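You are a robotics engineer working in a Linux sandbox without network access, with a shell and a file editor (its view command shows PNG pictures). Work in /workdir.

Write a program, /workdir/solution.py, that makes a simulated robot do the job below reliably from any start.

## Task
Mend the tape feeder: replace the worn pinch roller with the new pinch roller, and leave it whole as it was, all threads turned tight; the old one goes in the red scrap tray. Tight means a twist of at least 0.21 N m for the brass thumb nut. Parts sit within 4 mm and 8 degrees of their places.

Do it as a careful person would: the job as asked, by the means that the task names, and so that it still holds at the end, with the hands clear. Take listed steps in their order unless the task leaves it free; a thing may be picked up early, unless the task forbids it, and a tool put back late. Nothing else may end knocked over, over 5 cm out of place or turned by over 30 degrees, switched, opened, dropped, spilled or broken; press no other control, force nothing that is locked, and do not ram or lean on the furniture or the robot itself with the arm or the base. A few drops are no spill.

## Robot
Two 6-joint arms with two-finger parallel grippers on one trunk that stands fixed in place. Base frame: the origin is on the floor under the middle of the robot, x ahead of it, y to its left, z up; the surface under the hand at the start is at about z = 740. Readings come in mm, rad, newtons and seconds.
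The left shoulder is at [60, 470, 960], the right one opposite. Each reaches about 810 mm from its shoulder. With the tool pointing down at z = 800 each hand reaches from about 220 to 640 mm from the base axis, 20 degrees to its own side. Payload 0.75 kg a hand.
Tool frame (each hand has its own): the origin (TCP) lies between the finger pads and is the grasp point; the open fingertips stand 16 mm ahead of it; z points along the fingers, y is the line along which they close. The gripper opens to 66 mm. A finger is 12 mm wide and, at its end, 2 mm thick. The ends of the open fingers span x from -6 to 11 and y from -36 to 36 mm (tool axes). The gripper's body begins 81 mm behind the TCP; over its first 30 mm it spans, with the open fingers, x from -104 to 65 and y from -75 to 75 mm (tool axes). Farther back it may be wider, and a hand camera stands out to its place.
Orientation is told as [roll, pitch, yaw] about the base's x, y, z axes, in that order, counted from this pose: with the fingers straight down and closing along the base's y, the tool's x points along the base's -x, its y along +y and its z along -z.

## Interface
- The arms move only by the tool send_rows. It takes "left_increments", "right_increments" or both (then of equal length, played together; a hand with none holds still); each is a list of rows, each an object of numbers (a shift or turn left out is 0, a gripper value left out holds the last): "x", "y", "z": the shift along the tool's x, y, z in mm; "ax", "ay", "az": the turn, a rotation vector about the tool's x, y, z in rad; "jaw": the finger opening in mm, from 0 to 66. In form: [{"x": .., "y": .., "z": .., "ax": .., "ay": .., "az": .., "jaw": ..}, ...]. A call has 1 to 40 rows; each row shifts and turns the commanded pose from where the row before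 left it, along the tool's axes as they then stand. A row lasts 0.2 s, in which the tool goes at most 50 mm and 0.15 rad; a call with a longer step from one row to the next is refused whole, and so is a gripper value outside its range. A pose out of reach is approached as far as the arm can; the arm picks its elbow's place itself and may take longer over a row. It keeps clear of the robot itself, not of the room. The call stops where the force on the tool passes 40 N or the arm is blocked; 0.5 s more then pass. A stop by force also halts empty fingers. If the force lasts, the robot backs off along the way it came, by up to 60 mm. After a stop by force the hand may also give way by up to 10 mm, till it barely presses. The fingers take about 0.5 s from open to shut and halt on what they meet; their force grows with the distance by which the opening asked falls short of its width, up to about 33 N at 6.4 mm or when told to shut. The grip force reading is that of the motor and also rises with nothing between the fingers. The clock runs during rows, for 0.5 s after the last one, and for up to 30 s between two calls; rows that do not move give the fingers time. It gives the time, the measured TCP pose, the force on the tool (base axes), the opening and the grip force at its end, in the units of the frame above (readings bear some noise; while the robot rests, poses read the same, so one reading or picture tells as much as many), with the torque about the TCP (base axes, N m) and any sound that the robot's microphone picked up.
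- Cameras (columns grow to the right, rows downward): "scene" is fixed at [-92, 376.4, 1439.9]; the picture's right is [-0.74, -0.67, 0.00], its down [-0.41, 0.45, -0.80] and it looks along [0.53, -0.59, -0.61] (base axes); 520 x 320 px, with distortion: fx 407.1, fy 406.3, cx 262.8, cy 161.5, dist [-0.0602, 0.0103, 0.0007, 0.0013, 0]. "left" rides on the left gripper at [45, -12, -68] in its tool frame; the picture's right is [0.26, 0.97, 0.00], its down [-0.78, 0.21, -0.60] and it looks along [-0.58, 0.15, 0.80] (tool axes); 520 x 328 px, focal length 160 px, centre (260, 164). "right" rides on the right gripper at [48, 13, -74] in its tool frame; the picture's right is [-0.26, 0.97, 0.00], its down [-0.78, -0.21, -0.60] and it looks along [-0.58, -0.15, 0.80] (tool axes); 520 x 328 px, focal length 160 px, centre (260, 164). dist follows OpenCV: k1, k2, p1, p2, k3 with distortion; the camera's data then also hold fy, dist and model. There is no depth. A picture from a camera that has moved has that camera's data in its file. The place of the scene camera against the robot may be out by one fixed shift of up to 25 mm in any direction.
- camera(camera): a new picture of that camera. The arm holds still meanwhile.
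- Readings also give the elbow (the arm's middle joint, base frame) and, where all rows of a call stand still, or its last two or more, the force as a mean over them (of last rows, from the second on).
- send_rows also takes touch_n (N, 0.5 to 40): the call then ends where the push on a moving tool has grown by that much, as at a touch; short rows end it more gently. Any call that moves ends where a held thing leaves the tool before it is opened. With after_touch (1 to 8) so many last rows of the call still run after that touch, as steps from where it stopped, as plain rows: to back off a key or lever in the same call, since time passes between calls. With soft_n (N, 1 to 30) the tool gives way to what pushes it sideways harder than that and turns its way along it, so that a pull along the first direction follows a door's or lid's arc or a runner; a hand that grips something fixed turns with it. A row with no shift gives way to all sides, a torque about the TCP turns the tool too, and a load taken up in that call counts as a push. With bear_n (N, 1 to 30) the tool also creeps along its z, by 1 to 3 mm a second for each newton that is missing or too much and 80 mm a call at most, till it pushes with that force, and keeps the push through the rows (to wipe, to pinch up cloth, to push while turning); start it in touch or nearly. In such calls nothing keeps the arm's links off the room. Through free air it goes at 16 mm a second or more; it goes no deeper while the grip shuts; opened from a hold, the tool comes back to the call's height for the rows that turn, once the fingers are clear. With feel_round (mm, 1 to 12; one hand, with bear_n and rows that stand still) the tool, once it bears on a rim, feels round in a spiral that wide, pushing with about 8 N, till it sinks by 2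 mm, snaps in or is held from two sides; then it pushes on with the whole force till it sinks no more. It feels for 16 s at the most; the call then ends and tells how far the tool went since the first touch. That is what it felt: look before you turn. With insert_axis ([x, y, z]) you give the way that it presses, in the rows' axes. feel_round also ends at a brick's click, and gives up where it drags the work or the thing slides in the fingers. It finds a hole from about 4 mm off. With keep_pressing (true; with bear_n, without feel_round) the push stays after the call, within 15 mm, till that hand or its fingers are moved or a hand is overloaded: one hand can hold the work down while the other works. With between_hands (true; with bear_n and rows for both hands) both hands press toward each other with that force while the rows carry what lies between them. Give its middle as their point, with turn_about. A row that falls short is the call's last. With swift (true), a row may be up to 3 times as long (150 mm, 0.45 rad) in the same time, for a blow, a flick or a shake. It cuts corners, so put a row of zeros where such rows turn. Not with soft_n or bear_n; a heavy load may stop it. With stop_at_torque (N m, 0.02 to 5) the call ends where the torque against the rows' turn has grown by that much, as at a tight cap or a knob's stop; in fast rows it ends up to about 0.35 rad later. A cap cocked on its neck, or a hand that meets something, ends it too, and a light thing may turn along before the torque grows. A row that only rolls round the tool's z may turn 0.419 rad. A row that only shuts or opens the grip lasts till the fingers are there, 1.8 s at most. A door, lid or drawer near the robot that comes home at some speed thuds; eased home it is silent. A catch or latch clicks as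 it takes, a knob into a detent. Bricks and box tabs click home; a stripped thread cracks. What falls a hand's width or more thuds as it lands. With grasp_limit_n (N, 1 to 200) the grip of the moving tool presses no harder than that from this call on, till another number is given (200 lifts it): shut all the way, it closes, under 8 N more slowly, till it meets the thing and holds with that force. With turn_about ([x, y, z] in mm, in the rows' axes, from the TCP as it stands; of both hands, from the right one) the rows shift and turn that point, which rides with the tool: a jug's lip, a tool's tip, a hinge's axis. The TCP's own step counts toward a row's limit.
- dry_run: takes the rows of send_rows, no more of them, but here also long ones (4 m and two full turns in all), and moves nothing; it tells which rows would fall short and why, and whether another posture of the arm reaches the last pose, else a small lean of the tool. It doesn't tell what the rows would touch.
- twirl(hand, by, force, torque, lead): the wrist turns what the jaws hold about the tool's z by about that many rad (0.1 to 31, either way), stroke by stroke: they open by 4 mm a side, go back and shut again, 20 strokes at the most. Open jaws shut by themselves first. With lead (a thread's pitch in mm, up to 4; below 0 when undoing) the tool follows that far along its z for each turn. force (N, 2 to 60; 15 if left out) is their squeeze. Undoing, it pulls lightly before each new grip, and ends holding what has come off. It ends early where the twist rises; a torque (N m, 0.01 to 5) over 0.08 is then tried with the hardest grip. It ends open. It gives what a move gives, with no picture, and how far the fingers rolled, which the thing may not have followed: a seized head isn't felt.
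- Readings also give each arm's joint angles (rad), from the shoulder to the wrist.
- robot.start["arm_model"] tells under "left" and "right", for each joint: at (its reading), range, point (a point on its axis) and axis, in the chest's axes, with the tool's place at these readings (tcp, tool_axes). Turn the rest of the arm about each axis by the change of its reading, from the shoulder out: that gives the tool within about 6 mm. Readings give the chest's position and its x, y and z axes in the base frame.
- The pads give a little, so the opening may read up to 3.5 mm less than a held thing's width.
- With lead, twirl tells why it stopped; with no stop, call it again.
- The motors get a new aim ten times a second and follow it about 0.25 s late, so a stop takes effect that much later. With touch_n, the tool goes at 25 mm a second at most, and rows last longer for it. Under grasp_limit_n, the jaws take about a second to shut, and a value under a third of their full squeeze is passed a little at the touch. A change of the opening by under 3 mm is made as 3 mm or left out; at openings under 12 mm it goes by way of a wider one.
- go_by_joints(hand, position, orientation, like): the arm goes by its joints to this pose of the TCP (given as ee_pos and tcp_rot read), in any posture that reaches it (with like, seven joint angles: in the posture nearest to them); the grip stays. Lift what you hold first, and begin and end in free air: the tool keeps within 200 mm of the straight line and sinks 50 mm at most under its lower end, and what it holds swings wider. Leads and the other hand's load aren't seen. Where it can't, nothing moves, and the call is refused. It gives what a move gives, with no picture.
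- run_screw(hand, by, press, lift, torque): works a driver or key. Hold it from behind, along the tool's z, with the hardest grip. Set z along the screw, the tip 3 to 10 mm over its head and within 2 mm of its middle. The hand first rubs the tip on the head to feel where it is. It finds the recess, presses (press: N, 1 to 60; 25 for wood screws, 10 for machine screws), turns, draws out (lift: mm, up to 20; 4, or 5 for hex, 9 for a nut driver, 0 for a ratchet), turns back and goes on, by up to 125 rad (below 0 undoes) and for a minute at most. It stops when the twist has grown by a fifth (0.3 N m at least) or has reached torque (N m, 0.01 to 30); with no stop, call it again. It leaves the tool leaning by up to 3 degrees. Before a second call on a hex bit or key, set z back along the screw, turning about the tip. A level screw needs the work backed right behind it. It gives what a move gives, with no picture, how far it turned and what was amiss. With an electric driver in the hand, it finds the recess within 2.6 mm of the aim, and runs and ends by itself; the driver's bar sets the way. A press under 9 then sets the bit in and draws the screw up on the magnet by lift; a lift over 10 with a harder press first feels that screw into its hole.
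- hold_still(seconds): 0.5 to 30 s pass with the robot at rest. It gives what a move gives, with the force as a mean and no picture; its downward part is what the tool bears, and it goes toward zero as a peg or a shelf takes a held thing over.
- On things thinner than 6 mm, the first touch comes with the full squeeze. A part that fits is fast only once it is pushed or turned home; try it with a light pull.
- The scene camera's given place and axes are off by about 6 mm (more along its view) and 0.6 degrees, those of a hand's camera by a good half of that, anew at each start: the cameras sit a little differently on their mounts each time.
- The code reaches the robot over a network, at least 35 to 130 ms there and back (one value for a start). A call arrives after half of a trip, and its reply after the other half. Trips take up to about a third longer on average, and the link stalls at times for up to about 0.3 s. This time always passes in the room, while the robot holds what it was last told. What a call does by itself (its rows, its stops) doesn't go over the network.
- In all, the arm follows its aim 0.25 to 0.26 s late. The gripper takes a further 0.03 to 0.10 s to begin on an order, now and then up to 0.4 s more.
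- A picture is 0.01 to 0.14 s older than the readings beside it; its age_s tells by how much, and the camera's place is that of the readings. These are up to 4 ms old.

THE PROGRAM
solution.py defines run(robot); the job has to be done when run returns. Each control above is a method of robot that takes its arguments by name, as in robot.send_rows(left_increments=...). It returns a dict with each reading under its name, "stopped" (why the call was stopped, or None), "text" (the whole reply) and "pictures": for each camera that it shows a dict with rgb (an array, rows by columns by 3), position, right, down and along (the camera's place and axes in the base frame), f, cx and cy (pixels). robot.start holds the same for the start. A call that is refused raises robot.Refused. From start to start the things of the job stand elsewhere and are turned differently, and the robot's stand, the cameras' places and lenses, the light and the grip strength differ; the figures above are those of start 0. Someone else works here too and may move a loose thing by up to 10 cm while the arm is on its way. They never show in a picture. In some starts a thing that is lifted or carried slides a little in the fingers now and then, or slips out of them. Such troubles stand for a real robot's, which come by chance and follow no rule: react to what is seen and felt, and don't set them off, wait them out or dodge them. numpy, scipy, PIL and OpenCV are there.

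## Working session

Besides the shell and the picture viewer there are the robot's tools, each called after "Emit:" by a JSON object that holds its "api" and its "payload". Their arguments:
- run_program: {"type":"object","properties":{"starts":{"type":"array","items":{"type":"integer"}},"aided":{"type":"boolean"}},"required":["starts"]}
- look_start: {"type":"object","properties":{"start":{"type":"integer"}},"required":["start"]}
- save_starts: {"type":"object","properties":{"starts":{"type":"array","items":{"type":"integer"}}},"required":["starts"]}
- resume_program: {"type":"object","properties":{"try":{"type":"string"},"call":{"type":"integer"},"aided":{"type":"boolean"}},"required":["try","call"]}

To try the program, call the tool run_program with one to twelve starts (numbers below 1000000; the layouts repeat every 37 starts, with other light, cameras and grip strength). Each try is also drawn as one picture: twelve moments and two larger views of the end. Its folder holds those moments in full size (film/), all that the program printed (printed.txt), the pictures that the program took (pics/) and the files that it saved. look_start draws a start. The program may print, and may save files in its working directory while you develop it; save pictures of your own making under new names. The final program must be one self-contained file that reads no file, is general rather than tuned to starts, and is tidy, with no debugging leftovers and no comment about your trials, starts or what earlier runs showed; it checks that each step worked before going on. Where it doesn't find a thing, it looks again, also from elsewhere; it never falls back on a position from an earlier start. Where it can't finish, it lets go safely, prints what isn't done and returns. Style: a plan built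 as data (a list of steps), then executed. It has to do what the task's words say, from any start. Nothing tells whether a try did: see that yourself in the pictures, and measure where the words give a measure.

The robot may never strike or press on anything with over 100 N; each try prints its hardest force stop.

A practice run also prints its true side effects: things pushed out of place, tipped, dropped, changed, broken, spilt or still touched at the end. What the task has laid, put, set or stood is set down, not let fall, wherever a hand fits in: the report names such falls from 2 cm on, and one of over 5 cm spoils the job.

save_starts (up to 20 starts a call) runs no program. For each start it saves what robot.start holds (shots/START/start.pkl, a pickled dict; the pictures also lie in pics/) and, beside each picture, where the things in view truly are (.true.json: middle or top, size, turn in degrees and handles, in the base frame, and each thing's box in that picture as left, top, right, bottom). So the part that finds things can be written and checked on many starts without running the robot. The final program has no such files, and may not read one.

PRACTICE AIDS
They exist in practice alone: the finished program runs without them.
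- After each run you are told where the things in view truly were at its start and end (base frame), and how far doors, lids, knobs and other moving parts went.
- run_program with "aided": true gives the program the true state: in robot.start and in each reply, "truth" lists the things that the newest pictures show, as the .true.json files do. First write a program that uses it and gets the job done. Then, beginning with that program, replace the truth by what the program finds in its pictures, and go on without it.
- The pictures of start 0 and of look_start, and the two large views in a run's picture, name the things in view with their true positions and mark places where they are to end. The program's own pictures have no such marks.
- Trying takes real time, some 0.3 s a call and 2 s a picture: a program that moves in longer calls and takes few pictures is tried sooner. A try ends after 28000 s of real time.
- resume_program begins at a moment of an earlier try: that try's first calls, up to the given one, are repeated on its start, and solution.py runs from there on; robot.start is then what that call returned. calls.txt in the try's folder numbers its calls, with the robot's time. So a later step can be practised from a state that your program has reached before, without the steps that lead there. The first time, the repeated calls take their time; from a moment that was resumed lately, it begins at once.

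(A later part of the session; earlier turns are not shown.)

```bash
cd /workdir/src && cat e_cell.py f_find.py g_ways.py
```

```text
# ------------------------------------------------------------------ things

class Thing:
    """Something on the table. foot is the height of its frame when it stands there."""

    def __init__(self, name, solids, foot=0.0, berth=10.0, gap=4.0):
        self.name, self.solids, self.model, self.foot, self.berth = name, solids, Model(solids, gap), foot, berth
        self.extent = abs(np.vstack([solid.corners for solid in solids])).max(0)[:2]
        self.pose = self.fitted = self.grip = self.last_seen = None
        self.decoys = []

    def lose(self, place):
        self.pose = self.fitted = self.grip = None
        self.last_seen = place[:2]


class Part(Thing):
    """A part that the hands move. It is fitted to the feeder, loose at a pose, held with a grip, or lost.

    seat: its pose on the feeder; entry: how far above its seat it meets the feeder; hold: how far along
    it and how deep it is gripped; turns: turns that leave its shape the same; thread: how far it is screwed down.
    """

    def __init__(self, name, solids, seat, foot, width, entry, hold, turns, thread=0.0):
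        super().__init__(name, solids, foot, gap=1.5)
        self.seat, self.width, self.entry, self.hold, self.thread = seat, width, entry, hold, thread
        self.turns = [frame(axes=axes) for axes in turns]
        self.opening = width + 18
        self.fitted = seat

    def grasp(self, pitch):
        """The tool's pose in the part's frame, leaning about the line along which the fingers close."""
        along, depth = self.hold
        return frame((along, 0, 0), ry(pitch) @ DOWN) @ shift(-6 * min(abs(pitch), 0.4), 0, -depth - 4 * abs(pitch))


def make_nut(side):
    return Part("thumb nut", nut_solids(), shift(side * POST_X, 0, 103), 6.0, 27.0, 11.0, (0, 13.3),
                [rz(k * np.pi / 8) for k in range(16)], thread=6.0)


def make_bridge():
    return Part("pressure bridge", bridge_solids(), shift(z=92), 17.0, 27.5, 21.0, (-20, 8.0), [rz(0), rz(np.pi)])


def make_roller(name, paint):
    return Part(name, roller_solids(paint), shift(z=66), 17.9, 35.5, 23.0, (3, 8.0),
                [rz(end) @ rx(spin) for end in (0, np.pi) for spin in np.arange(-4, 5) * 0.12])


class Cell:
    """The robot, and what is known of the things on the table."""

    def __init__(self, robot):
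        self.robot, self.state = robot, robot.start
        self.hands = {name: Hand(self, name) for name in HANDS}
        self.calibration = Calibration({name: inv(hand.read_pose()) @ View(robot.start["pictures"][name]).given
                                        for name, hand in self.hands.items()})
        self.parts = {"first nut": make_nut(-1), "second nut": make_nut(1), "bridge": make_bridge(),
                      "worn roller": make_roller("worn pinch roller", "brown"),
                      "new roller": make_roller("new pinch roller", "orange")}
        self.parts["new roller"].fitted = None
        self.tray, self.rest = Thing("scrap tray", tray_solids(), berth=0), Thing("roller rest", rest_solids(), berth=0)
        self.leaflet = Thing("leaflet", leaflet_solids(), berth=40, gap=50)
        self.frame = Thing("tape feeder", frame_solids())
        self.bare, self.calibrated, self.surveys = None, set(), 0
        self.random = np.random.default_rng(0)

    def call(self, control, **arguments):
        try:
            reply = getattr(self.robot, control)(**arguments)
        except self.robot.Refused as refusal:
            raise Trouble(f"the robot refused: {refusal}") from None
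        if "left_ee_pos" in reply:
            self.state = reply
        return reply

    def pose_of(self, thing):
        if thing is self.frame:
            return self.calibration.feeder()
        return thing.pose if thing.fitted is None else self.calibration.feeder() @ thing.fitted

    def feeder_solids(self, but=None):
        return self.frame.solids + [solid.moved(part.fitted) for part in self.parts.values()
                                    if part.fitted is not None and part is not but for solid in part.solids]

    def loose_things(self, but=None):
        things = (self.tray, self.rest, self.leaflet, *self.parts.values())
        return [thing for thing in things if thing.pose is not None and thing is not but]

    def obstacles(self, but=None):
        """Groups of solids with their poses."""
        return [(self.feeder_solids(but), self.calibration.feeder()), (ROBOT_FRONT, np.eye(4)),
                *[(thing.solids, thing.pose) for thing in self.loose_things(but)]]

    def camera_of(self, view):
        return self.calibration.camera(view.hand, view.joints)

    def past_load(self, view):
        """The picture with the part that its hand holds blocked out."""
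        part = self.hands[view.hand].held
        return view.without(part.solids, inv(self.calibration.mount(view.hand)) @ part.grip) if part else view

    def best_fit(self, view, model, guess, spread, tries, enough, reaches):
        """Fits the model from starts scattered ever more widely round the guess, till a fit is good enough."""
        best = None
        for k in range(tries):
            start = guess @ from_vector(self.random.multivariate_normal(np.zeros(6), spread) * np.sqrt(k / 4))
            found = fit_model(view, model, guess, 4 * spread, reaches, start=start)
            best = found if best is None or found[1] > best[1] else best
            if best[1] > enough:
                break
        return best

    def learn_mount(self, view):
        def tool_seen(x):
            return inv(self.calibration.mount(view.hand, x))

        model = Model(finger_solids(view.opening), 1.0)
        guess = search_fingers(view, model, inv(self.calibration.mounts[view.hand]))
        spread = np.diag([3, 3, 3, 0.004, 0.004, 0.004]) ** 2
        T, share, information = fit_model(view, model, guess, spread, (3, 2, 2, 2), match_fingers)
        if share > 0.6:
            self.calibration.observe(tool_seen, T, information, [0.2, 0.2, 0.4, 0.002, 0.002, 0.002])
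        return share > 0.6

    def learn_feeder(self, view, needed=0.45):
        """Corrects the feeder's place and the arm's calibration by this picture, if it shows the feeder."""
        def feeder_seen(x):
            return inv(self.calibration.camera(view.hand, view.joints, x)) @ self.calibration.feeder(x)

        guess, spread = self.calibration.predict(feeder_seen)
        spread += np.diag([0.7, 0.7, 0.7, 0.005, 0.005, 0.005]) ** 2
        reaches = (10, 8, 6, 4, 3, 2, 2) if spread[:3, :3].trace() > 16 else (5, 4, 3, 2, 2)
        model = Model(self.feeder_solids())
        T, share, information = self.best_fit(self.past_load(view), model, guess, spread, 20, 0.6, reaches)
        if share > needed:
            moved = to_vector(inv(guess) @ T)[[0, 1, 5]]
            if norm(moved / np.sqrt(spread.diagonal()[[0, 1, 5]])) > 5:
                self.calibration.loosen_feeder(20, 0.2)
            self.calibration.observe(feeder_seen, T, information, [0.2, 0.2, 0.3, 0.003, 0.003, 0.002])
        return share > needed

    def learn_pose(self, view, thing, guess, spread, needed=0.45):
        """The thing's pose in the base frame as the picture shows it, or None."""
        camera = self.camera_of(view)
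        T, share, _ = self.best_fit(view, thing.model, inv(camera) @ guess, np.diag(spread) ** 2.0, 24, needed + 0.25,
                                    (8, 6, 4, 3, 2, 2))
        return camera @ T if share > needed else None

    def learn_grip(self, view):
        part, tool = self.hands[view.hand].held, self.calibration.tool(view.hand, view.joints)
        seen = self.learn_pose(view, part, tool @ part.grip, [1.5, 1.5, 1.5, 0.02, 0.05, 0.02])
        if seen is not None:
            part.grip = inv(tool) @ seen
        return seen is not None


# ----------------------------------------------------------------- finding

# Middle and spread of each paint against the table's, in log(red / green), log(blue / green) and log brightness.
PAINTS = {"table": ((0.02, 0.02, -0.05), (0.1, 0.1, 0.55)), "blue": ((-0.17, 0.24, -0.9), (0.18, 0.12, 0.7)),
          "white": ((0.14, 0.15, 0.2), (0.08, 0.08, 0.6)), "paper": ((0.12, 0.15, -0.2), (0.15, 0.11, 1.2)),
          "red": ((1.0, 0.17, -0.5), (0.72, 0.17, 1.3)), "orange": ((0.68, -0.47, -0.3), (0.24, 0.24, 0.8)),
          "brown": ((0.24, 0.08, -0.8), (0.15, 0.14, 0.9)), "wood": ((0.33, -0.15, -0.2), (0.14, 0.18, 0.8)),
          "brass": ((0.24, -0.28, -0.2), (0.14, 0.32, 1.0))}
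PITCH = 4.0
MAP = np.moveaxis(np.mgrid[140:860:PITCH, -660:660:PITCH], 0, -1)


def hues(view):
    """The picture's colours against that of the table, which is its most common pale green."""
    r, g, b = np.moveaxis(np.log(cv2.GaussianBlur(view.rgb.astype(np.float32), (0, 0), 0.7) + 8), 2, 0)
    colours = np.dstack([r - g, b - g, (r + g + b) / 3])
    some, table = colours[::3, ::3].reshape(-1, 3), np.array([-0.17, -0.13, 5.05])
    for spread in (0.07, 0.06, 0.05, 0.04, 0.03, 0.03):
        weights = np.exp(-0.5 * norm((some - table) / (spread, spread, 0.25)) ** 2) + 1e-30
        table = weights @ some / weights.sum()
    return np.float32(colours - table)


def likeness(colours, paint):
    middle, spread = PAINTS[paint]
    return np.float32(1 / (1 + norm((colours - middle) / spread) ** 6))


class Overhead:
    """A picture laid over the map of the table."""

    def __init__(self, cell, view):
        self.view, self.into_camera, self.hues = cell.past_load(view), inv(cell.camera_of(view)), hues(view)

    def block(self, solids, T):
        self.view = self.view.without(solids, self.into_camera @ T)

    def layer(self, paint, z):
        """For the points of the map at this height: how well they match the paint, and whether they are seen."""
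        points = carry(self.into_camera, at_height(MAP, z))
        seen = np.float32(self.view.free(points, 1))
        return np.dstack([likeness(sample(self.hues, self.view.project(points)), paint) * seen, seen])


def top_view(solids, yaw):
    """The patches that a thing shows from above, by paint and height, and a rim round them."""
    size = int(max(norm(solid.corners[:, :2]).max() for solid in solids) / PITCH) + 6
    places = np.moveaxis(np.mgrid[-size:size + 1, -size:size + 1], 0, -1) * PITCH @ rz(yaw)[:2, :2]
    patches, covered = {}, np.zeros(places.shape[:2], bool)
    for solid in sorted(solids, key=lambda solid: -solid.corners[:, 2].max()):
        z = solid.corners[:, 2].mean()
        patch = (solid.distance(at_height(places, z)) < 0) & ~covered
        covered |= patch
        if solid.paint in PAINTS and patch.any():
            levels, level = patches.setdefault(solid.paint, {}), 5 * round(z / 5)
            levels[level] = levels.get(level, 0) + np.float32(patch)
    gap = cv2.distanceTransform(np.uint8(~covered), cv2.DIST_L2, 3)
    return patches, np.float32((gap > 1) & (gap < 5))


def share_of(pairs):
    """For each place of a thing, how much of these patches matches the layers that go with them."""
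    sums = sum(cv2.filter2D(layer, -1, patch, borderType=cv2.BORDER_CONSTANT) for layer, patch in pairs)
    area = sum(patch.sum() for _, patch in pairs)
    return np.maximum(sums[..., 0] / np.maximum(sums[..., 1], 0.6 * area), 0.01), area


def search(overheads, solids, height, weights=1.0, count=1, steps=24):
    """The poses in which a thing at this height, with bare table round it, looks most like the pictures."""
    @functools.cache
    def layer(paint, z):
        return sum(overhead.layer(paint, height + z) for overhead in overheads)

    yaws, scores = np.arange(steps) * np.pi / steps, []
    bare = np.max([overhead.layer("table", TABLE) for overhead in overheads], 0)
    for yaw in yaws:
        patches, rim = top_view(solids, yaw)
        shares, areas = zip(*[share_of([(layer(paint, z), patch) for z, patch in levels.items()])
                              for paint, levels in patches.items()])
        scores.append(np.exp(np.average(np.log(shares), 0, areas)) * share_of([(bare, rim)])[0] ** 0.5)
    scores, found = np.array(scores) * weights, []
    for _ in range(count):
        k, i, j = np.unravel_index(scores.argmax(), scores.shape)
        found.append((scores[k, i, j], frame((*MAP[i, j], height), rz(yaws[k]))))
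        scores[:, norm(MAP - MAP[i, j]) < 80] = 0
    return found


def likely_places(thing, reach=330):
    """Weights on the map: high near where the thing was last, lower where a close look did not bear it out."""
    place = thing.last_seen if thing.pose is None else thing.pose[:2, 3]
    weights = 1.0 if place is None else 1 / (1 + (norm(MAP - place) / reach) ** 2)
    for decoy in thing.decoys:
        weights = weights * np.where(norm(MAP - decoy) < 20, 0.7, 1)
    return weights


def find_feeder(cell, views):
    """Finds the feeder by its colours, and makes sure of it by its edges."""
    overheads, model = [Overhead(cell, view) for view in views], Model(cell.feeder_solids())
    spread = np.diag([10, 10, 5, 0.03, 0.03, 0.06]) ** 2
    for _, pose in search(overheads, model.solids, TABLE, likely_places(cell.frame), 3):
        best = 0.3, None
        for overhead in overheads:
            guess = overhead.into_camera @ pose
            if best[0] < 0.5 < overhead.view.free(carry(guess, model.points)).mean():
                T, share, _ = cell.best_fit(overhead.view, model, guess, spread, 8, 0.5, (10, 8, 6, 4, 3, 2, 2))
                best = max(best, (share, inv(overhead.into_camera) @ T), key=lambda fit: fit[0])
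        if best[1] is not None:
            before = bearing(cell.calibration.feeder()[:, 0])
            cell.frame.last_seen = best[1][:2, 3]
            cell.calibration.put_feeder(best[1][:2, 3], before + wrap(bearing(best[1][:, 0]) - before, np.pi))
            return
    raise Trouble("the tape feeder is nowhere to be seen")


def find_leaflet(cell, overheads):
    """The leaflet stands near the feeder and faces the robot; only its front is looked for."""
    leaflet, steps = cell.leaflet, 60
    backs = np.arange(steps)[:, None, None] * np.pi / steps + np.pi / 2
    weights = (abs(wrap(backs - np.arctan2(MAP[..., 1], MAP[..., 0]), np.pi)) < 0.7) * likely_places(cell.frame, 900)
    score, pose = search(overheads, [box((-210, 210), (-20, 20), (0, 2), "paper")], TABLE, weights, 1, steps)[0]
    pose = pose @ frame(axes=rz(0 if pose[:2, 1] @ pose[:2, 3] > 0 else np.pi))
    leaflet.pose = pose @ shift(y=leaflet.extent[1] - 20) if score > 0.4 else None


def find_loose(overheads, thing, needed):
    score, pose = search(overheads, thing.solids, TABLE + thing.foot, likely_places(thing))[0]
    if score > needed:
        thing.pose = pose
    elif thing.pose is not None:
        thing.lose(thing.pose[:3, 3])


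def map_table(cell, views):
    """Finds everything that lies on the table, and maps where the table is bare."""
    overheads = [Overhead(cell, view) for view in views]

    def pass_over(solids, T):
        for overhead in overheads if T is not None else ():
            overhead.block(solids, T)

    pass_over(cell.feeder_solids(), cell.calibration.feeder())
    find_leaflet(cell, overheads)
    pass_over(cell.leaflet.solids, cell.leaflet.pose)
    parts = [part for part in cell.parts.values() if lies_on_table(cell, part)]
    for thing in (cell.tray, cell.rest, *sorted(parts, key=lambda part: part.pose is None)):
        find_loose(overheads, thing, 0.3)
        pass_over(thing.solids, thing.pose)
    table, seen = np.moveaxis(sum(overhead.layer("table", TABLE) for overhead in overheads), -1, 0)
    cell.bare = table > 0.55 * seen + 0.3


def lies_on_table(cell, part):
    """Whether the table is the place to look for the part."""
    if part.pose is None:
        return part.fitted is None and part.grip is None
    return part.pose[2, 3] < TABLE + part.foot + 8 and not in_tray(cell, part)


def in_tray(cell, part):
    if part.pose is None or cell.tray.pose is None:
        return False
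    return bool(np.all(abs(carry(inv(cell.tray.pose), part.pose[:3, 3]) - (0, 0, 20)) < (80, 55, 15)))


def room_on_table(cell, places, but):
    """How far the bare table reaches round these places."""
    gaps = cv2.distanceTransform(np.uint8(np.pad(cell.bare, 1)), cv2.DIST_L2, 5)[1:-1, 1:-1] * PITCH
    room = np.minimum(sample(gaps, (places - MAP[0, 0])[..., ::-1] / PITCH), places[..., 0] - 215)
    for thing in (cell.frame, *cell.loose_things(but)):
        outside = abs(carry(inv(cell.pose_of(thing)), at_height(places, TABLE))[..., :2]) - thing.extent
        room = np.minimum(room, norm(np.maximum(outside, 0)) - thing.berth)
    return room


def is_bare(cell, view, part, pose):
    """Whether the picture shows nothing in the way of the part in this pose. What is in the way goes on the map."""
    overhead = Overhead(cell, view)
    for solids, T in cell.obstacles():
        overhead.block(solids, T)
    table, seen = np.moveaxis(overhead.layer("table", TABLE), -1, 0)
    outside = abs(carry(inv(pose), at_height(MAP, TABLE))[..., :2]) - part.extent
    taken = (seen > 0) & (table < 0.02) & (outside.max(-1) < 18)
    cell.bare &= ~taken
    return taken.sum() < 12


# ---------------------------------------------------------------- planning

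PITCHES = np.arange(-5, 6) * 0.12
REGRIP_COST = 1.2


def clearance(points, groups):
    """The least distance from these points to any solid of these groups."""
    return min(solid.distance(local).min() for solids, T in groups
               for local in [carry(inv(T), points)] for solid in solids)


def easiest(hand, part, poses, obstacles, rise, spare):
    """The cost and pose of the best of these tool poses: upright, within reach and with room around it."""
    fingers, body = gripper_points(part.opening)
    leans = [3 * np.arccos(min(1, -T[2, 2])) ** 2 for T in poses]
    best = np.inf, None
    for k in np.argsort(leans):
        T = poses[k]
        if leans[k] >= best[0]:
            break
        if hand.reaches(T, spare) and hand.reaches(raised(T, rise), spare):
            stretch = max(0, norm(wrist_of(hand.name, raised(T, rise))) - 570) / 36
            cost, tips = leans[k] + stretch ** 2 + 0.02 * inverse(hand.name, T)[5] ** 2, carry(T, fingers)
            if cost < best[0] and tips[:, 2].min() > TABLE - 3:
                room = min(clearance(tips, obstacles) + 4, clearance(carry(T, body), obstacles) / 2) - spare / 2
                cost += np.inf if room <= 0 else 4 / min(room, 12) - 1 / 3
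                best = (cost, T) if cost < best[0] else best
    return best


def rise_from(part, pose):
    """How far the part has to go straight up to be free of the feeder."""
    return part.entry + 5 if pose[2, 3] > TABLE + 55 else 5


def grips_at(cell, part, pose, keys=None):
    """For each hand and pitch, the cost and tool pose of the best grip on the part in this pose."""
    obstacles = cell.obstacles(but=part)
    keys = keys or [(name, pitch) for name in HANDS for pitch in PITCHES]
    found = {(name, pitch): easiest(cell.hands[name], part, [pose @ S @ part.grasp(pitch) for S in part.turns],
                                    obstacles, rise_from(part, pose), 2) for name, pitch in keys}
    return {key: grip for key, grip in found.items() if grip[1] is not None}


def best_leg(start, end):
    return min(((start[key][0] + end[key][0], key) for key in start if key in end), default=(np.inf, None))


def plan_way(cell, part, goals):
    """The hand and grip that take the part to one of the goals, or else to a place on the way there.

    Goals are pairs of a cost and a pose. Gives the hand, its pose, and the goals of this leg.
    """
    start = grips_at(cell, part, cell.pose_of(part))
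    if not start:
        raise Trouble(f"no hand can get at the {part.name}")
    best, ends = (np.inf, None, None), {}
    for extra, pose in goals:
        if extra + min(cost for cost, _ in start.values()) >= best[0]:
            break
        end = {key: (cost + extra, T) for key, (cost, T) in grips_at(cell, part, pose).items()}
        ends = {key: min(ends.get(key, (np.inf,)), end.get(key, (np.inf,)), key=lambda e: e[0]) for key in {*ends, *end}}
        best = min(best, (*best_leg(start, end), goals), key=lambda way: way[0])
    if best[0] > REGRIP_COST and ends:
        hands = [min(grips, key=lambda key: grips[key][0])[0] for grips in (start, ends)]
        for extra, pose in table_goals(cell, part, hands)[:60]:
            if REGRIP_COST + extra < best[0]:
                between = grips_at(cell, part, pose)
                cost, key = best_leg(start, between)
                cost += REGRIP_COST + extra + best_leg(between, ends)[0]
                best = min(best, (cost, key, [(0, pose)]), key=lambda way: way[0])
    if best[1] is None:
        raise Trouble(f"there is no way to move the {part.name}")
    return cell.hands[best[1][0]], start[best[1]][1], best[2]


def plan_put(cell, hand, goals):
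    """The pose in which the hand had best set down what it holds."""
    part, best = hand.held, (np.inf, None)
    obstacles = cell.obstacles(but=part)
    for extra, pose in goals:
        if extra >= best[0]:
            break
        cost, T = easiest(hand, part, [pose @ S @ inv(part.grip) for S in part.turns], obstacles, rise_from(part, pose), -2)
        best = min(best, (cost + extra, T), key=lambda way: way[0])
    if best[1] is None:
        raise Trouble(f"the {part.name} cannot be put in its place as it is held")
    return best[1] @ part.grip


def table_goals(cell, part, hands, keep_middle_free=False):
    """Bare places on the table for the part, the handiest for these hands first."""
    places = np.mgrid[250:600:15, -600:600:15].reshape(2, -1).T.astype(float)
    spans = {name: norm(places - SHOULDER[name][:2]) for name in HANDS}
    costs = 0.002 * norm(places - cell.calibration.feeder()[:2, 3])
    costs += sum(3 * (np.maximum(spans[name] - 570, 0) / 190) ** 2 for name in hands)
    costs += keep_middle_free * 0.5 * (np.maximum(*spans.values()) < 720)
    reach = part.extent[0] - part.width / 2
    goals = []
    for heading in np.arange(6 if reach > 1 else 1) * np.pi / 6:
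        spine = np.linspace(-reach, reach, 7)[:, None] * (np.cos(heading), np.sin(heading))
        room = room_on_table(cell, places[:, None] + spine, part).min(1) - part.width / 2
        for k in np.flatnonzero(room > 22):
            cost = costs[k] + 25 / min(room[k], 70) - 25 / 70
            goals.append((cost, frame((*places[k], TABLE + part.foot), rz(heading))))
    if not goals:
        raise Trouble(f"there is no room on the table for the {part.name}")
    goals.sort(key=lambda goal: goal[0])
    return [(cost - goals[0][0], pose) for cost, pose in goals[:400]]


def tray_goals(cell, part):
    return [(abs(y) / 100 + abs(yaw), cell.tray.pose @ frame((0, y, 4 + part.foot), rz(yaw)))
            for y, yaw in ((0, 0), (-10, 0), (10, 0), (0, -0.25), (0, 0.25))]
```

```bash
cd /workdir/src && cat h_steps.py i_plan.py
```

```text
# ---------------------------------------------------------------- handling

def rest_pose(hand):
    return hand.tool_at(np.array([300, -420 * SIDE[hand.name], TABLE + 320]))


def make_way(cell, working=None):
    for hand in cell.hands.values():
        if hand is not working and norm(hand.miss(rest_pose(hand))[:3]) > 40:
            hand.travel(rest_pose(hand))


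def nearest_hand(cell, pose):
    return min(cell.hands.values(), key=lambda hand: norm(pose[:3, 3] - SHOULDER[hand.name]))


def watch_feeder(cell, view):
    cell.calibration.loosen_feeder(1.0, 0.01)
    if not cell.learn_feeder(view):
        raise Trouble("the feeder is not where it was")


def look_at(cell, hand, thing, spread, needed=0.45):
    """Looks at the thing again from where the hand is."""
    view = hand.look()
    if thing.fitted is not None:
        return watch_feeder(cell, view)
    seen = cell.learn_pose(cell.past_load(view), thing, thing.pose, [spread, spread, 1.5, 0.01, 0.01, spread / 50], needed)
    if seen is None:
        thing.decoys.append(thing.pose[:2, 3])
        thing.lose(thing.pose[:3, 3])
        raise Trouble(f"the {thing.name} is not where it was")
    thing.pose = levelled(seen)


def note_on_feeder(cell, part, seen):
    """Notes a part that is seen on the feeder as fitted if it lies in its place, and else as loose."""
    ends = np.array([(-part.extent[0], 0, 0), (part.extent[0], 0, 0)])
    local = inv(cell.calibration.feeder() @ part.seat) @ seen
    off = carry(local, ends) - ends * np.sign(local[0, 0])
    if norm(local[:2, 3]) < 4 and abs(off[:, 1]).max() < 4 and off[:, 2].max() < part.thread + 2:
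        part.pose, part.fitted = None, raised(part.seat, np.clip(local[2, 3], 0, part.thread))
    else:
        part.pose, part.fitted = levelled(seen), None


def check_fitted(cell, hand, part):
    """Sees to it that the part lies in its place on the feeder."""
    view = hand.look()
    watch_feeder(cell, view)
    seen = cell.learn_pose(view, part, cell.pose_of(part), [1, 1, 2, 0.02, 0.02, 0.02], 0.4)
    if seen is None:
        part.lose(cell.pose_of(part)[:3, 3])
    else:
        note_on_feeder(cell, part, seen)
    if part.fitted is None:
        raise Trouble(f"the {part.name} is not in its place")


def grips(hand, part):
    return abs(hand.reading("opening") - part.width) < 4


def check_hold(hand):
    if not grips(hand, hand.held):
        raise Trouble(f"the {hand.held.name} is not in the fingers")


def lift_out(cell, hand, part, grip):
    """Lifts the part that the fingers have shut on, and looks how it sits in them."""
    if not grips(hand, part):
        raise Trouble(f"the fingers missed the {part.name}")
    pose, fitted = cell.pose_of(part), part.fitted
    hand.held, part.grip, part.pose, part.fitted = part, grip, None, None
    if not hand.lift(rise_from(part, pose) + 2):
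        hand.lower(pose @ inv(grip))
        hand.held, part.grip, part.pose, part.fitted = None, None, pose if fitted is None else None, fitted
        raise Trouble(f"the {part.name} does not come free")
    check_hold(hand)
    cell.learn_grip(hand.look())


def pick(cell, hand, part, T):
    grasp = inv(cell.pose_of(part)) @ T
    hand.travel(hand.within_reach(raised(T, 60)), jaw=part.opening)
    look_at(cell, hand, part, 5)
    hand.move(hand.within_reach(raised(cell.pose_of(part) @ grasp, 28)))
    look_at(cell, hand, part, 2)
    T = cell.pose_of(part) @ grasp
    hand.settle(raised(T, 5), flat=1.5, height=2)
    hand.settle(T, flat=1.2)
    grip = inv(hand.pose()) @ cell.pose_of(part)
    grip[1, 3] = 0
    hand.jaw(0)
    lift_out(cell, hand, part, max((grip @ S for S in part.turns), key=lambda G: G[1, 1]))


def let_go(hand):
    part = hand.held
    hand.held = part.grip = None
    hand.jaw(part.opening)
    hand.withdraw()


def hover(cell, hand, goal):
    hand.travel(hand.within_reach(raised(goal @ inv(hand.held.grip), CLEAR - 10 - goal[2, 3])))
    check_hold(hand)


def set_down(cell, hand, goal):
    part = hand.held
    hand.move(hand.within_reach(raised(goal, 45) @ inv(part.grip)))
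    check_hold(hand)
    cell.learn_grip(hand.look())
    T = goal @ inv(part.grip)
    hand.move(hand.within_reach(raised(T, 20)), hand.within_reach(raised(T, 6)), step=12)
    hand.lower(raised(T, -8))
    part.pose = levelled(hand.pose() @ part.grip)
    let_go(hand)
    look_at(cell, hand, part, 3)


def put_on_table(cell, hand, goals=None):
    part = hand.held
    for _ in range(4):
        goal = plan_put(cell, hand, goals or table_goals(cell, part, [hand.name], keep_middle_free=True))
        hover(cell, hand, goal)
        if is_bare(cell, hand.look(), part, goal):
            return set_down(cell, hand, goal)
        goals = None
    raise Trouble(f"there is no bare place for the {part.name}")


def put_in_tray(cell, hand):
    part = hand.held
    hover(cell, hand, plan_put(cell, hand, tray_goals(cell, part)))
    look_at(cell, hand, cell.tray, 6, 0.3)
    set_down(cell, hand, plan_put(cell, hand, tray_goals(cell, part)))
    if not in_tray(cell, part):
        raise Trouble(f"the {part.name} is not in the tray")


def insert(cell, hand):
    """Lowers the held part into its place on the feeder; a nut, onto the start of its thread."""
    part = hand.held
    seat = inv(cell.calibration.feeder()) @ plan_put(cell, hand, [(0, cell.calibration.feeder() @ part.seat)])

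    def above(height, dx=0.0, dy=0.0):
        return cell.calibration.feeder() @ shift(dx, dy, height) @ seat @ inv(part.grip)

    def look_again():
        check_hold(hand)
        view = hand.look()
        cell.learn_grip(view)
        watch_feeder(cell, view)

    hand.travel(hand.within_reach(above(part.entry + 35)))
    look_again()
    for dx, dy in ((0, 0), (0, 0), (1, 0), (-1, 0), (0, 1), (0, -1)):
        hand.settle(hand.within_reach(above(part.entry + 7)), flat=1.0, height=2)
        look_again()
        hand.settle(above(part.entry + 2.5, dx, dy), flat=0.35, height=1.2, tilt=0.008)
        hand.lower(above(part.thread - 3, dx, dy))
        if hand.miss(above(part.thread))[2] < 2:
            part.fitted = raised(part.seat, part.thread)
            let_go(hand)
            return check_fitted(cell, hand, part)
        hand.move(raised(hand.pose(), 4), step=4)
    raise Trouble(f"the {part.name} does not go into its place")


def bring(cell, part, goals):
    """Picks the part up so that it can be put at one of the goals, and gives the hand that holds it.

    Where that takes a change of grip or hand, it is made on the table.
    """
    for _ in range(3):
        if cell.pose_of(part) is None:
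            raise Trouble(f"the {part.name} is nowhere to be seen")
        hand, T, leg = plan_way(cell, part, goals)
        make_way(cell, hand)
        pick(cell, hand, part, T)
        if leg is goals:
            return hand
        put_on_table(cell, hand, leg)
    raise Trouble(f"the {part.name} cannot be brought to its place")


# ----------------------------------------------------------------- threads

LEAD = 1.0
TWIST, TWIST_PER_RAD = 0.42, 1.6


class Strokes:
    """Turns a nut by rolling the wrist or, where the tool has to lean far, by swinging it about the stud."""

    def __init__(self, cell, nut):
        self.cell, self.nut, self.hand = cell, nut, nearest_hand(cell, cell.pose_of(nut))
        self.offset, top = 0.0, nut.entry + 3 - self.height()
        for self.lean in (0, 0.03, 0.06):
            if self.hand.reaches(raised(self.pose(0), top)):
                self.offset = -SIDE[self.hand.name] * self.hand.joints_for(self.pose(0))[5]
                self.sweep = 2.87
                return
        for self.lean in (0.36, 0.48, 0.6):
            for self.sweep in (1.0, 0.9, 0.8, 0.7, 0.6):
                if all(self.hand.reaches(raised(self.pose(a), dz)) for a in (-self.sweep, self.sweep) for dz in (0, top)):
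                    return
        raise Trouble("a thumb nut is out of reach")

    def height(self):
        return self.nut.fitted[2, 3] - self.nut.seat[2, 3]

    def pose(self, roll):
        """The tool's pose on the nut; a growing roll tightens."""
        middle = self.cell.pose_of(self.nut)[:3, 3]
        if self.lean < 0.1:
            return self.hand.tool_at(middle, -roll - self.offset, self.lean) @ shift(z=-self.nut.hold[1])
        return frame(middle, rz(bearing(middle - SHOULDER[self.hand.name]) - roll)) @ self.nut.grasp(-self.lean)

    def approach(self, roll):
        hand = self.hand
        make_way(self.cell, hand)
        hand.travel(hand.within_reach(raised(self.pose(0), 50)), jaw=self.nut.opening)
        watch_feeder(self.cell, hand.look())
        hand.move(hand.within_reach(raised(self.pose(roll), 20)))
        self.check()

    def check(self):
        """Looks at the nut. The turns that were counted stand unless the picture speaks clearly against them."""
        counted, height = self.nut.fitted, self.height()
        check_fitted(self.cell, self.hand, self.nut)
        if abs(self.height() - height) < 0.8 * LEAD:
            self.nut.fitted = counted

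    def swing(self, start, end, jaw=None, **options):
        if self.lean < 0.1:
            return self.hand.roll(end - start, jaw=jaw, **options)
        if jaw is not None:
            self.hand.jaw(jaw)
        self.hand.move(*map(self.pose, np.linspace(start, end, int(abs(end - start) / 0.13) + 2)[1:]), **options)

    def turn(self, start, end, **options):
        """Turns the nut with the fingers shut on it."""
        self.swing(start, end, **options)
        if not grips(self.hand, self.nut):
            raise Trouble("the fingers missed a thumb nut")
        height = self.height() - LEAD * (end - start) / (2 * np.pi)
        self.nut.fitted = raised(self.nut.seat, np.clip(height, 0, self.nut.thread))
        return height

    def twist(self):
        """The torque with which the nut resists tightening."""
        return -self.hand.read_pose()[:3, 2] @ self.hand.reading("ft_torque") / np.cos(self.lean)

    def tighten(self, roll):
        """Turns on from this roll in short steps. Tells whether the twist was reached within the stroke."""
        while roll < self.sweep:
            step = np.clip((TWIST - self.twist()) / TWIST_PER_RAD, 0.025, 0.15)
            self.turn(roll, roll + step)
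            roll += step
            if self.twist() > TWIST:
                self.hand.send([{"az": 0.0}] * 3)
                if self.twist() > TWIST - 0.02:
                    return True
        return False


def unscrew(cell, nut):
    """Undoes the nut and lifts it off its stud. Gives the hand that holds it."""
    strokes = Strokes(cell, nut)
    hand, sweep, spare = strokes.hand, strokes.sweep, 0.0
    strokes.approach(sweep)
    for _ in range(int(2 * nut.thread * np.pi / sweep)):
        hand.settle(strokes.pose(sweep), height=1.5)
        spare += max(0, strokes.turn(sweep, -sweep, jaw=0) - nut.thread)
        if spare > 0.3 * LEAD:
            lift_out(cell, hand, nut, inv(hand.pose()) @ cell.pose_of(nut))
            return hand
        strokes.swing(-sweep, sweep, jaw=40)
        strokes.check()
    raise Trouble("a thumb nut does not come undone")


def screw_down(cell, nut):
    """Runs the nut down in long strokes, and tightens it in short steps by the twist that is felt."""
    strokes = Strokes(cell, nut)
    hand, sweep = strokes.hand, strokes.sweep
    strokes.approach(-sweep)
    for _ in range(int(2 * nut.thread * np.pi / sweep)):
        hand.settle(raised(strokes.pose(-sweep), -0.5), height=1.2)
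        fast = np.clip((strokes.height() / LEAD - 0.8) * 2 * np.pi, 0, 2 * sweep) - sweep
        strokes.turn(-sweep, fast, jaw=0, stop_at_torque=0.35)
        if strokes.tighten(fast):
            hand.jaw(nut.opening)
            hand.withdraw()
            check_fitted(cell, hand, nut)
            if strokes.height() > 1.2:
                raise Trouble("a thumb nut binds above its seat")
            nut.fitted = nut.seat
            return
        strokes.swing(sweep, -sweep, jaw=40)
        strokes.check()
    raise Trouble("a thumb nut does not get tight")


# ---------------------------------------------------------------- surveying

# x, y to the hand's own side, lean, and yaw away from the robot's middle.
LOOKOUTS = ((300, 420, 0.1, 0), (400, 430, -0.2, 0), (400, 220, 0.15, 0.4), (330, 200, -0.2, 0), (300, 200, -0.1, 0.8))
# Distance back from the feeder, height, lean and yaw.
CLOSE_LOOKS = ((30, 175, 0, 0), (20, 175, 0, 1.4), (20, 175, 0, -1.4), (60, 160, 0.4, 0), (90, 210, -0.1, 0))


def look_around(cell):
    """Pictures of the whole table from high above it, from other places each time."""
    views, scatter = [], min(cell.surveys, 2)
    cell.surveys += 1
    for hand in cell.hands.values():
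        make_way(cell, hand)
        for lookout in LOOKOUTS:
            x, y, lean, yaw = lookout + scatter * cell.random.uniform(-1, 1, 4) * (20, 25, 0.05, 0.3)
            place = np.array([x, -y * SIDE[hand.name], TABLE + 330])
            hand.travel(hand.within_reach(hand.tool_at(place, -yaw * SIDE[hand.name], lean)), jaw=66)
            views.append(hand.look())
            if hand.name not in cell.calibrated:
                cell.learn_mount(views[-1])
    return views


def close_looks(cell, hand):
    make_way(cell, hand)
    for back, height, lean, yaw in CLOSE_LOOKS:
        way = (cell.calibration.feeder()[:3, 3] - SHOULDER[hand.name])[:2]
        place = SHOULDER[hand.name][:2] + way * min(1 - back / norm(way), 560 / norm(way))
        hand.travel(hand.within_reach(hand.tool_at(np.r_[place, TABLE + height], yaw, lean)))
        yield hand.look()


def calibrate(cell, hand):
    """Looks at the feeder in several postures, to learn where the hand and its camera truly are."""
    views, seen = [], []
    for view in close_looks(cell, hand):
        cell.learn_mount(view)
        views.append(view)
        seen.append(cell.learn_feeder(view))
    if sum(was_seen or cell.learn_feeder(view) for view, was_seen in zip(views, seen)) < 3:
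        raise Trouble("the feeder is not where it was")
    cell.calibrated.add(hand.name)
    return views


def seek_on_feeder(cell, part):
    """Looks whether a lost part lies on the feeder, in its place or near it."""
    for view in close_looks(cell, nearest_hand(cell, cell.calibration.feeder() @ part.seat)):
        cell.calibration.loosen_feeder(1.0, 0.01)
        for height in (part.thread / 2, part.entry - 3) if cell.learn_feeder(view) else ():
            guess = cell.calibration.feeder() @ raised(part.seat, height)
            seen = cell.learn_pose(view, part, guess, [3, 3, 3, 0.04, 0.04, 0.04], 0.6)
            if seen is not None:
                return note_on_feeder(cell, part, seen)


def survey(cell):
    """Finds out where everything is."""
    views = look_around(cell)
    find_feeder(cell, views)
    for hand in cell.hands.values():
        if hand.name not in cell.calibrated:
            views += calibrate(cell, hand)
    for part in cell.parts.values():
        lost = cell.pose_of(part) is None and part.grip is None and part.last_seen is not None
        if lost and norm(part.last_seen - cell.calibration.feeder()[:2, 3]) < 130:
            seek_on_feeder(cell, part)
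    map_table(cell, views)


def free_hands(cell):
    """Sets down what the hands hold, lets go of what they only touch, and takes them out of the way."""
    for hand in sorted(cell.hands.values(), key=lambda hand: hand.pose()[2, 3]):
        if hand.held and not grips(hand, hand.held):
            hand.held.lose(hand.pose()[:3, 3])
            hand.held = None
        if hand.held:
            put_on_table(cell, hand)
        elif hand.reading("grasp_force") > 5:
            hand.jaw(min(hand.reading("opening") + 16, 66))
    make_way(cell)


# --------------------------------------------------------------------- job

def take_stock(cell):
    for thing in (cell.tray, cell.parts["new roller"]):
        if thing.pose is None:
            raise Trouble(f"the {thing.name} is nowhere to be seen")


def take_off(cell, part):
    if part.fitted is not None and part.thread:
        put_on_table(cell, unscrew(cell, part))
    elif not lies_on_table(cell, part) and not in_tray(cell, part):
        goals = table_goals(cell, part, [nearest_hand(cell, cell.pose_of(part)).name], keep_middle_free=True)
        put_on_table(cell, bring(cell, part, goals), goals)


def scrap(cell, part):
    take_stock(cell)
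    if not in_tray(cell, part):
        put_in_tray(cell, bring(cell, part, tray_goals(cell, part)))


def fit(cell, part):
    if part.fitted is None:
        insert(cell, bring(cell, part, [(0, cell.calibration.feeder() @ part.seat)]))


def fasten(cell, nut):
    fit(cell, nut)
    screw_down(cell, nut)


PLAN = [
    ("look over the table", survey),
    ("find the scrap tray and the new roller", take_stock),
    ("take off the first thumb nut", take_off, "first nut"),
    ("take off the second thumb nut", take_off, "second nut"),
    ("take off the pressure bridge", take_off, "bridge"),
    ("put the worn roller in the scrap tray", scrap, "worn roller"),
    ("lay the new roller in the feeder", fit, "new roller"),
    ("put the pressure bridge back", fit, "bridge"),
    ("screw the first thumb nut tight", fasten, "first nut"),
    ("screw the second thumb nut tight", fasten, "second nut"),
    ("take the hands away", make_way),
]
TRIES = 6


def carry_out(cell, task, step, *names):
    """Does one step of the plan. After any trouble it frees the hands, looks at everything anew and tries again."""
    for attempt in range(TRIES):
        try:
            if attempt:
                free_hands(cell)
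                survey(cell)
            step(cell, *[cell.parts[name] for name in names])
            return True
        except Trouble as trouble:
            print(f"Trying to {task}: {trouble}.")
    return False


def run(robot):
    cell = Cell(robot)
    for k, step in enumerate(PLAN):
        if not carry_out(cell, *step):
            carry_out(cell, "let go", free_hands)
            print("Not done: " + "; ".join(task for task, *_ in PLAN[k:]) + ".")
            return
    print("The feeder is mended.")
```

```bash
cd /workdir/src && cat z_dev.py; cat ../dev/lg.py ../dev/t_find.py ../dev/mont.py
```

```text
# ---- dev
import pickle, time, functools, zlib
RESUME=None; LOG=[]; OUT=open('out.txt','w'); VERB=True
_print=print
def print(*a):
    _print(*a,file=OUT,flush=True)
    if str(a[0]).startswith(('Trying','Not done','The feeder')): _print(*a)
np.set_printoptions(suppress=True,linewidth=250,precision=2)
def things(c): return {**c.parts,'tray':c.tray,'rest':c.rest,'leaflet':c.leaflet,'frame':c.frame}
def snapshot(c,full=False):
    return dict(x=c.calibration.x.copy(),P=c.calibration.P.astype(float if full else np.float32),aim={n:h.aim.copy() for n,h in c.hands.items()},play={n:h.extra_play.copy() for n,h in c.hands.items()},adrift={n:h.adrift for n,h in c.hands.items()},
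        held={n:[k for k,p in c.parts.items() if p is h.held] for n,h in c.hands.items()},things={k:copy.deepcopy((p.fitted,p.pose,p.grip,p.last_seen,p.decoys)) for k,p in things(c).items()},calibrated=set(c.calibrated),surveys=c.surveys,
        bare=c.bare.copy() if full and c.bare is not None else None)
def restore(c,s):
    c.calibration.x,c.calibration.P=s['x'].copy(),s['P'].astype(float); c.calibrated=set(s['calibrated']); c.bare=s['bare']; c.surveys=s['surveys']
    for k,p in things(c).items(): p.fitted,p.pose,p.grip,p.last_seen,p.decoys=copy.deepcopy(s['things'][k])
    for n,h in c.hands.items(): h.aim=s['aim'][n].copy(); h.adrift=s['adrift'][n]; h.extra_play=s['play'][n].copy(); h.held=c.parts[s['held'][n][0]] if s['held'][n] else None
MARKS={}
class Proxy:
    def __init__(s,robot):
        s.robot=robot; s.start=robot.start; s.Refused=robot.Refused; s.npic=0; s.cell=None
        if RESUME:
            old,marks=pickle.load(open('/workdir/runs/%s/log.pkl'%RESUME[0],'rb')); n,s.snap=marks[RESUME[1]]
            LOG.extend(old[:n+1]); s.start=old[0][2]; s.npic=sum(e[0]=='camera' for e in LOG); MARKS.update({k:v for k,v in marks.items() if v[0]<=n})
        else: LOG.append(('start',{},s.start,None))
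    def __getattr__(s,name):
        def f(**k):
            snap=snapshot(s.cell) if s.cell else None
            r=getattr(s.robot,name)(**k); LOG.append((name,k,r,snap))
            if name=='camera': print('  [pic %d call %d %s]'%(s.npic,len(LOG)-1,k['camera'])); s.npic+=1
            else:
                t=[l for l in r['text'].split('\n') if l and not l.startswith(('t:','left_','right_','chest','left joints','right joints')) and 'stops so far' not in l]
                if r.get('stopped') or name!='send_rows' or t: print('  [call %d %s]'%(len(LOG)-1,name),r.get('stopped'),t)
            return r
        return f
def mark(cell,name): MARKS[name]=(len(LOG)-1,snapshot(cell,True)); print('==== MARK',name,'call',len(LOG)-1,'t',cell.state['t'])
def show(tag,h,T=None):
    m=h.miss(T) if T is not None else np.zeros(6); F=inv(h.cell.calibration.feeder())@h.pose()
    print(tag,h.name[0],'t',h.cell.state['t'],'inF',F[:3,3].round(1),'miss',m[:3].round(1),np.degrees(m[3:]).round(1),'lag',((h.aim-h.joints())*1000).round().astype(int),'q6 %.2f'%h.joints()[5],'F',h.reading('wrist_force'),h.reading('ft_torque'),'jaw',h.reading('opening'),h.reading('grasp_force'))
def truth(name):
    for e in LOG[::-1]:
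        t=[t for t in e[2].get('truth') or [] if t['name']==name and 'centre' in t]
        if t: return t
    return []
def tpose(t,z=None): return frame([*t['centre'][:2],t['centre'][2] if z is None else z],rz(np.radians(t['yaw'])))
def parts(keys=('nut','bridge','pinch')):
    tr=LOG[-1][2].get('truth')
    if not tr or not truth('tape feeder frame'): return
    f=truth('tape feeder frame')[0]; F=tpose(f,TABLE)
    print('     truth',f['centre'],f['yaw'],[(t['name'][:9],(carry(inv(F),t['centre'])).round(1).tolist(),t['yaw'],t['tilt']) for t in tr if 'centre' in t and t['name']!='thumb nut' and any(k in t['name'] for k in keys)])
def wrapm(cls,name,after):
    f=getattr(cls,name)
    def g(self,*a,**k):
        r=f(self,*a,**k); after(self,r,*a,**k); return r
    setattr(cls,name,g)
def wrapf(name,after,before=None):
    f=globals()[name]
    def g(*a,**k):
        if before: before(*a,**k)
        r=f(*a,**k); after and after(r,*a,**k); return r
    globals()[name]=g
def _bf(self,r,view,model,guess,spread,*a,**k):
    v=to_vector(inv(guess)@r[0]); print('     fit',len(model.solids),'share %.2f'%r[1],v[:3].round(1),np.degrees(v[3:]).round(1))
def brief(T): return None if T is None else (*T[:3,3].round().astype(int).tolist(),round(np.degrees(bearing(T[:,0]))))
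wrapm(Cell,'best_fit',_bf)
wrapm(Cell,'learn_mount',lambda s,r,v: print('     mount',r,s.calibration.mount(v.hand)[:3,3].round(1)))
wrapm(Cell,'learn_grip',lambda s,r,v: print('     grip',r,s.hands[v.hand].held.grip[:3,3].round(1),'z axis',s.hands[v.hand].held.grip[:3,2].round(3)))
wrapm(Hand,'look',lambda s,r: parts())
wrapm(Hand,'settle',lambda s,r,T,**k: show('  settle',s,T))
wrapm(Hand,'lower',lambda s,r,T,*a,**k: show('  lower',s,T))
wrapm(Hand,'lift',lambda s,r,*a,**k: show('  lift %s'%r,s))
wrapm(Hand,'travel',lambda s,r,T,**k: show('  travel',s,T))
wrapm(Hand,'move',lambda s,r,*T,**k: k.get('step')==3 and show('      step',s,T[-1]))
wrapm(Strokes,'turn',lambda s,r,a,b,**k: show('  turn %.2f>%.2f h %.2f twist %.2f'%(a,b,r,s.twist()),s.hand))
wrapm(Strokes,'approach',lambda s,r,a: print('  strokes lean',s.lean,'sweep',s.sweep))
wrapm(Strokes,'tighten',lambda s,r,a: r and print('  TIGHT %.2f lean %.2f'%(s.twist(),s.lean)))
wrapf('search',lambda r,o,solids,*a,**k: print('     search',solids[0].paint,[('%.2f'%s,brief(T)) for s,T in r]))
wrapf('map_table',lambda r,c,v: print('  MAP',{k:brief(c.pose_of(t)) for k,t in things(c).items()}))
wrapf('note_on_feeder',lambda r,c,p,seen: print('     seen',p.name,(inv(c.calibration.feeder()@p.seat)@seen)[:3,3].round(1),p.fitted is not None))
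wrapf('is_bare',lambda r,c,v,p,T: print('     bare',r,brief(T)))
wrapf('plan_way',lambda r,c,p,g: print('  WAY',p.name,r[0].name,'lean %.0f'%np.degrees(np.arccos(min(1,-r[1][2,2]))),'direct' if r[2] is g else brief(r[2][0][1])))
_n=[0]
def _fh(c): _n[0]=len(LOG); mark(c,'%d recover %d'%(STEP[0],len(LOG)-1))
wrapf('free_hands',None,_fh)
STEP=[0]
def run(robot):
    p=Proxy(robot); cell=Cell(p); p.cell=cell; first=0
    if RESUME:
        restore(cell,p.snap); cell.state=[e[2] for e in LOG if 'left_ee_pos' in e[2]][-1]; print('resumed',cell.state['t'],robot.start.get('t')); first=int(RESUME[1].split()[0])
    try:
        if 'experiment' in globals(): return experiment(cell)
        if RESUME and 'recover' in RESUME[1]:
            STEP[0]=first; carry_out(cell,'recover',lambda c:(free_hands(c),survey(c)))
        for k,step in list(enumerate(PLAN))[first:]:
            STEP[0]=k; mark(cell,'%d'%k); print('  STEP',step[0])
            if not carry_out(cell,*step):
                carry_out(cell,'let go',free_hands); print('Not done: from',step[0]); return
        print('The feeder is mended.')
    except Exception:
        import traceback; print(traceback.format_exc()); _print(traceback.format_exc()[-220:])
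    finally: pickle.dump((LOG,MARKS),open('log.pkl','wb'))
import sys,glob,pickle,numpy as np,cv2
np.set_printoptions(suppress=True,linewidth=220,precision=2)
exec(''.join(open(f).read() for f in sorted(glob.glob('/workdir/src/[a-i]_*.py'))))
sys.path.insert(0,'/workdir/dev'); from mont import montage
def load(run):
    L=pickle.load(open(glob.glob(f'/workdir/runs/{run}/log.pkl' if '_' in run else f'/workdir/runs/{run}_*/log.pkl')[0],'rb'))
    return L[0] if isinstance(L,tuple) else L
class Stub:
    def __init__(s,L): s.start=L[0][2]
def cell_at(L,idx):
    """cell as it was after call idx"""
    c=Cell(Stub(L)); c.state=[e[2] for e in L[:idx+1] if 'left_ee_pos' in e[2]][-1]
    s=L[min(idx+1,len(L)-1)][3]
    if s and 'things' in s:
        c.calibration.x,c.calibration.P=s['x'].copy(),s['P'].astype(float)
        for k,p in {**c.parts,'tray':c.tray,'rest':c.rest,'leaflet':c.leaflet,'frame':c.frame}.items(): p.fitted,p.pose,p.grip,p.last_seen,p.decoys=copy.deepcopy(s['things'][k])
        for n,h in c.hands.items(): h.aim=s['aim'][n].copy(); h.held=c.parts[s['held'][n][0]] if s['held'][n] else None
    if s and 'parts' in s:
        c.calibration.x,c.calibration.P=s['x'].copy(),s['P'].copy()
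        for k,p in c.parts.items(): p.fitted,p.pose,p.grip=s['parts'][k]
        for n,h in c.hands.items(): h.aim=s['aim'][n].copy(); h.held=c.parts[s['held'][n][0]] if s['held'][n] else None
    return c
def shot(L,k):
    """cell and view at picture k"""
    idx=[i for i,e in enumerate(L) if e[0]=='camera'][k]; cell=cell_at(L,idx)
    cell.robot.camera=lambda camera:L[idx][2]; n=L[idx][1]['camera']
    v=cell.hands[n].look() if n!='scene' else View(L[idx][2]['pictures'][n]); v.truth=L[idx][2].get('truth'); v.call=idx
    return cell,v
def trace(run,a,b,hand):
    L=load(run)
    for i in range(a,min(b,len(L))):
        if L[i][0]=='camera': print(i,'camera'); continue
        c=cell_at(L,i); h=c.hands[hand]; h.aim=L[i][3]["aim"][hand]; F=inv(c.calibration.feeder())@h.pose(); A=inv(c.calibration.feeder())@c.calibration.tool(hand,h.aim)
        rows=L[i][1].get(hand+'_increments',[])
        print(i,L[i][0][:4],len(rows),'t',c.state['t'],'inF',F[:3,3].round(1),'aim',A[:3,3].round(1),'q',h.joints().round(3),'lag',((h.aim-h.joints())*1000).round().astype(int),'F',h.reading('wrist_force'),h.reading('opening'),L[i][2]['stopped'] or '')
def canvas(v,k=3,gamma=.7): return cv2.resize((255*(v.rgb/255.)**gamma).astype(np.uint8),None,fx=k,fy=k,interpolation=cv2.INTER_CUBIC)
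def over(im,v,model,T,col=(255,0,255),outline=False):
    k=im.shape[1]/v.rgb.shape[1]; i=model.visible(inv(T)[:3,3],outline)
    for u in v.project(carry(T,model.points[i])):
        if abs(u).max()<2000: cv2.circle(im,tuple(np.round(((u+.5)*k-.5)*8).astype(int)),7,col,-1,cv2.LINE_AA,3)
    return im
def crop(im,x0,x1,y0,y1):
    k=im.shape[1]/520; return im[int(y0*k):int(y1*k),int(x0*k):int(x1*k)]
from paints import *
import time
cv2.setNumThreads(1)
def err(P,t,per=np.pi): return 'none' if P is None else '?' if t is None else '%2.0f %1.0f'%(norm(P[:2,3]-t['centre'][:2]),abs(np.degrees(wrap(bearing(P[:3,0])-np.radians(t['yaw']),per))))
import lg
NOTE=[]
_s=search
def search2(*a,**k):
    r=_s(*a,**k); NOTE.append('S%.2f'%r[0][0]); return r
lg.search=search2
_b=Cell.best_fit
def bf(s,*a):
    r=_b(s,*a); NOTE.append('%.2f'%r[1]); return r
Cell.best_fit=bf
def job(run):
    NOTE.clear(); run=run.split('/')[-1]; V=list(views(run)); _,_,T,_=V[-1]; c=cell_at(load(run),22); c.calibration.x[-3:]=0; vs=[v for _,v,_,_ in V]; t=time.time()
    try: find_feeder(c,vs[:8])
    except Trouble as e: NOTE.append(str(e))
    e=err(c.calibration.feeder(),T['tape feeder frame']); t1=time.time()-t; NOTE.append('|')
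    for v in vs[8:]: c.learn_feeder(v)
    t=time.time(); map_table(c,vs)
    return run,'%.0fs %.0fs'%(t1,time.time()-t),'F',e,'>',err(c.calibration.feeder(),T['tape feeder frame']),'leaf',err(c.leaflet.pose,T.get('leaflet'),2*np.pi),'tray',err(c.tray.pose,T['red scrap tray']),'rest',err(c.rest.pose,T['roller rest']),'roller',err(c.parts['new roller'].pose,T['new pinch roller']),'\n    ',' '.join(NOTE),c.bare
from multiprocessing import Pool
ims=[]
for o in Pool(2).imap(job,sorted(glob.glob('/workdir/runs/015_*'))): print(*o[:-1]); ims.append(np.uint8(np.dstack([o[-1][::-1,::-1]*200+30]*3)))
montage(ims,4,scale=1.3)
import sys,pickle,cv2,numpy as np
def montage(ims,cols=3,out='/workdir/v/a.png',scale=1):
    ims=[cv2.resize(i,None,fx=scale,fy=scale,interpolation=cv2.INTER_CUBIC) if scale!=1 else i for i in ims]
    H=max(i.shape[0] for i in ims);W=max(i.shape[1] for i in ims)
    ims=[np.pad(i,((0,H-i.shape[0]),(0,W-i.shape[1]),(0,0))) for i in ims]
    while len(ims)%cols: ims.append(np.zeros_like(ims[0]))
    cv2.imwrite(out,np.vstack([np.hstack(ims[i:i+cols]) for i in range(0,len(ims),cols)])[:,:,::-1])
def pics(run):
    import glob
    L=pickle.load(open(glob.glob(f'/workdir/runs/{run}/log.pkl' if '_' in run else f'/workdir/runs/{run}_*/log.pkl')[0],'rb')); L=L[0] if isinstance(L,tuple) else L; out=[]; last=None
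    for e in L:
        r=e[2]
        if 'left_ee_pos' in r: last=r
        if e[0]=='camera':
            for c,p in r['pictures'].items(): out.append((c,p,last,r.get('truth')))
    return out
if __name__=='__main__':
    P=pics(sys.argv[1]); idx=eval(sys.argv[2]) if len(sys.argv)>2 else range(len(P))
    ims=[]
    for i in idx:
        im=P[i][1]['rgb'].copy(); cv2.putText(im,str(i),(3,14),0,0.5,(255,255,0),1); ims.append(im)
    montage(ims,cols=int(sys.argv[3]) if len(sys.argv)>3 else 3,scale=float(sys.argv[4]) if len(sys.argv)>4 else 1); print(len(P))
```

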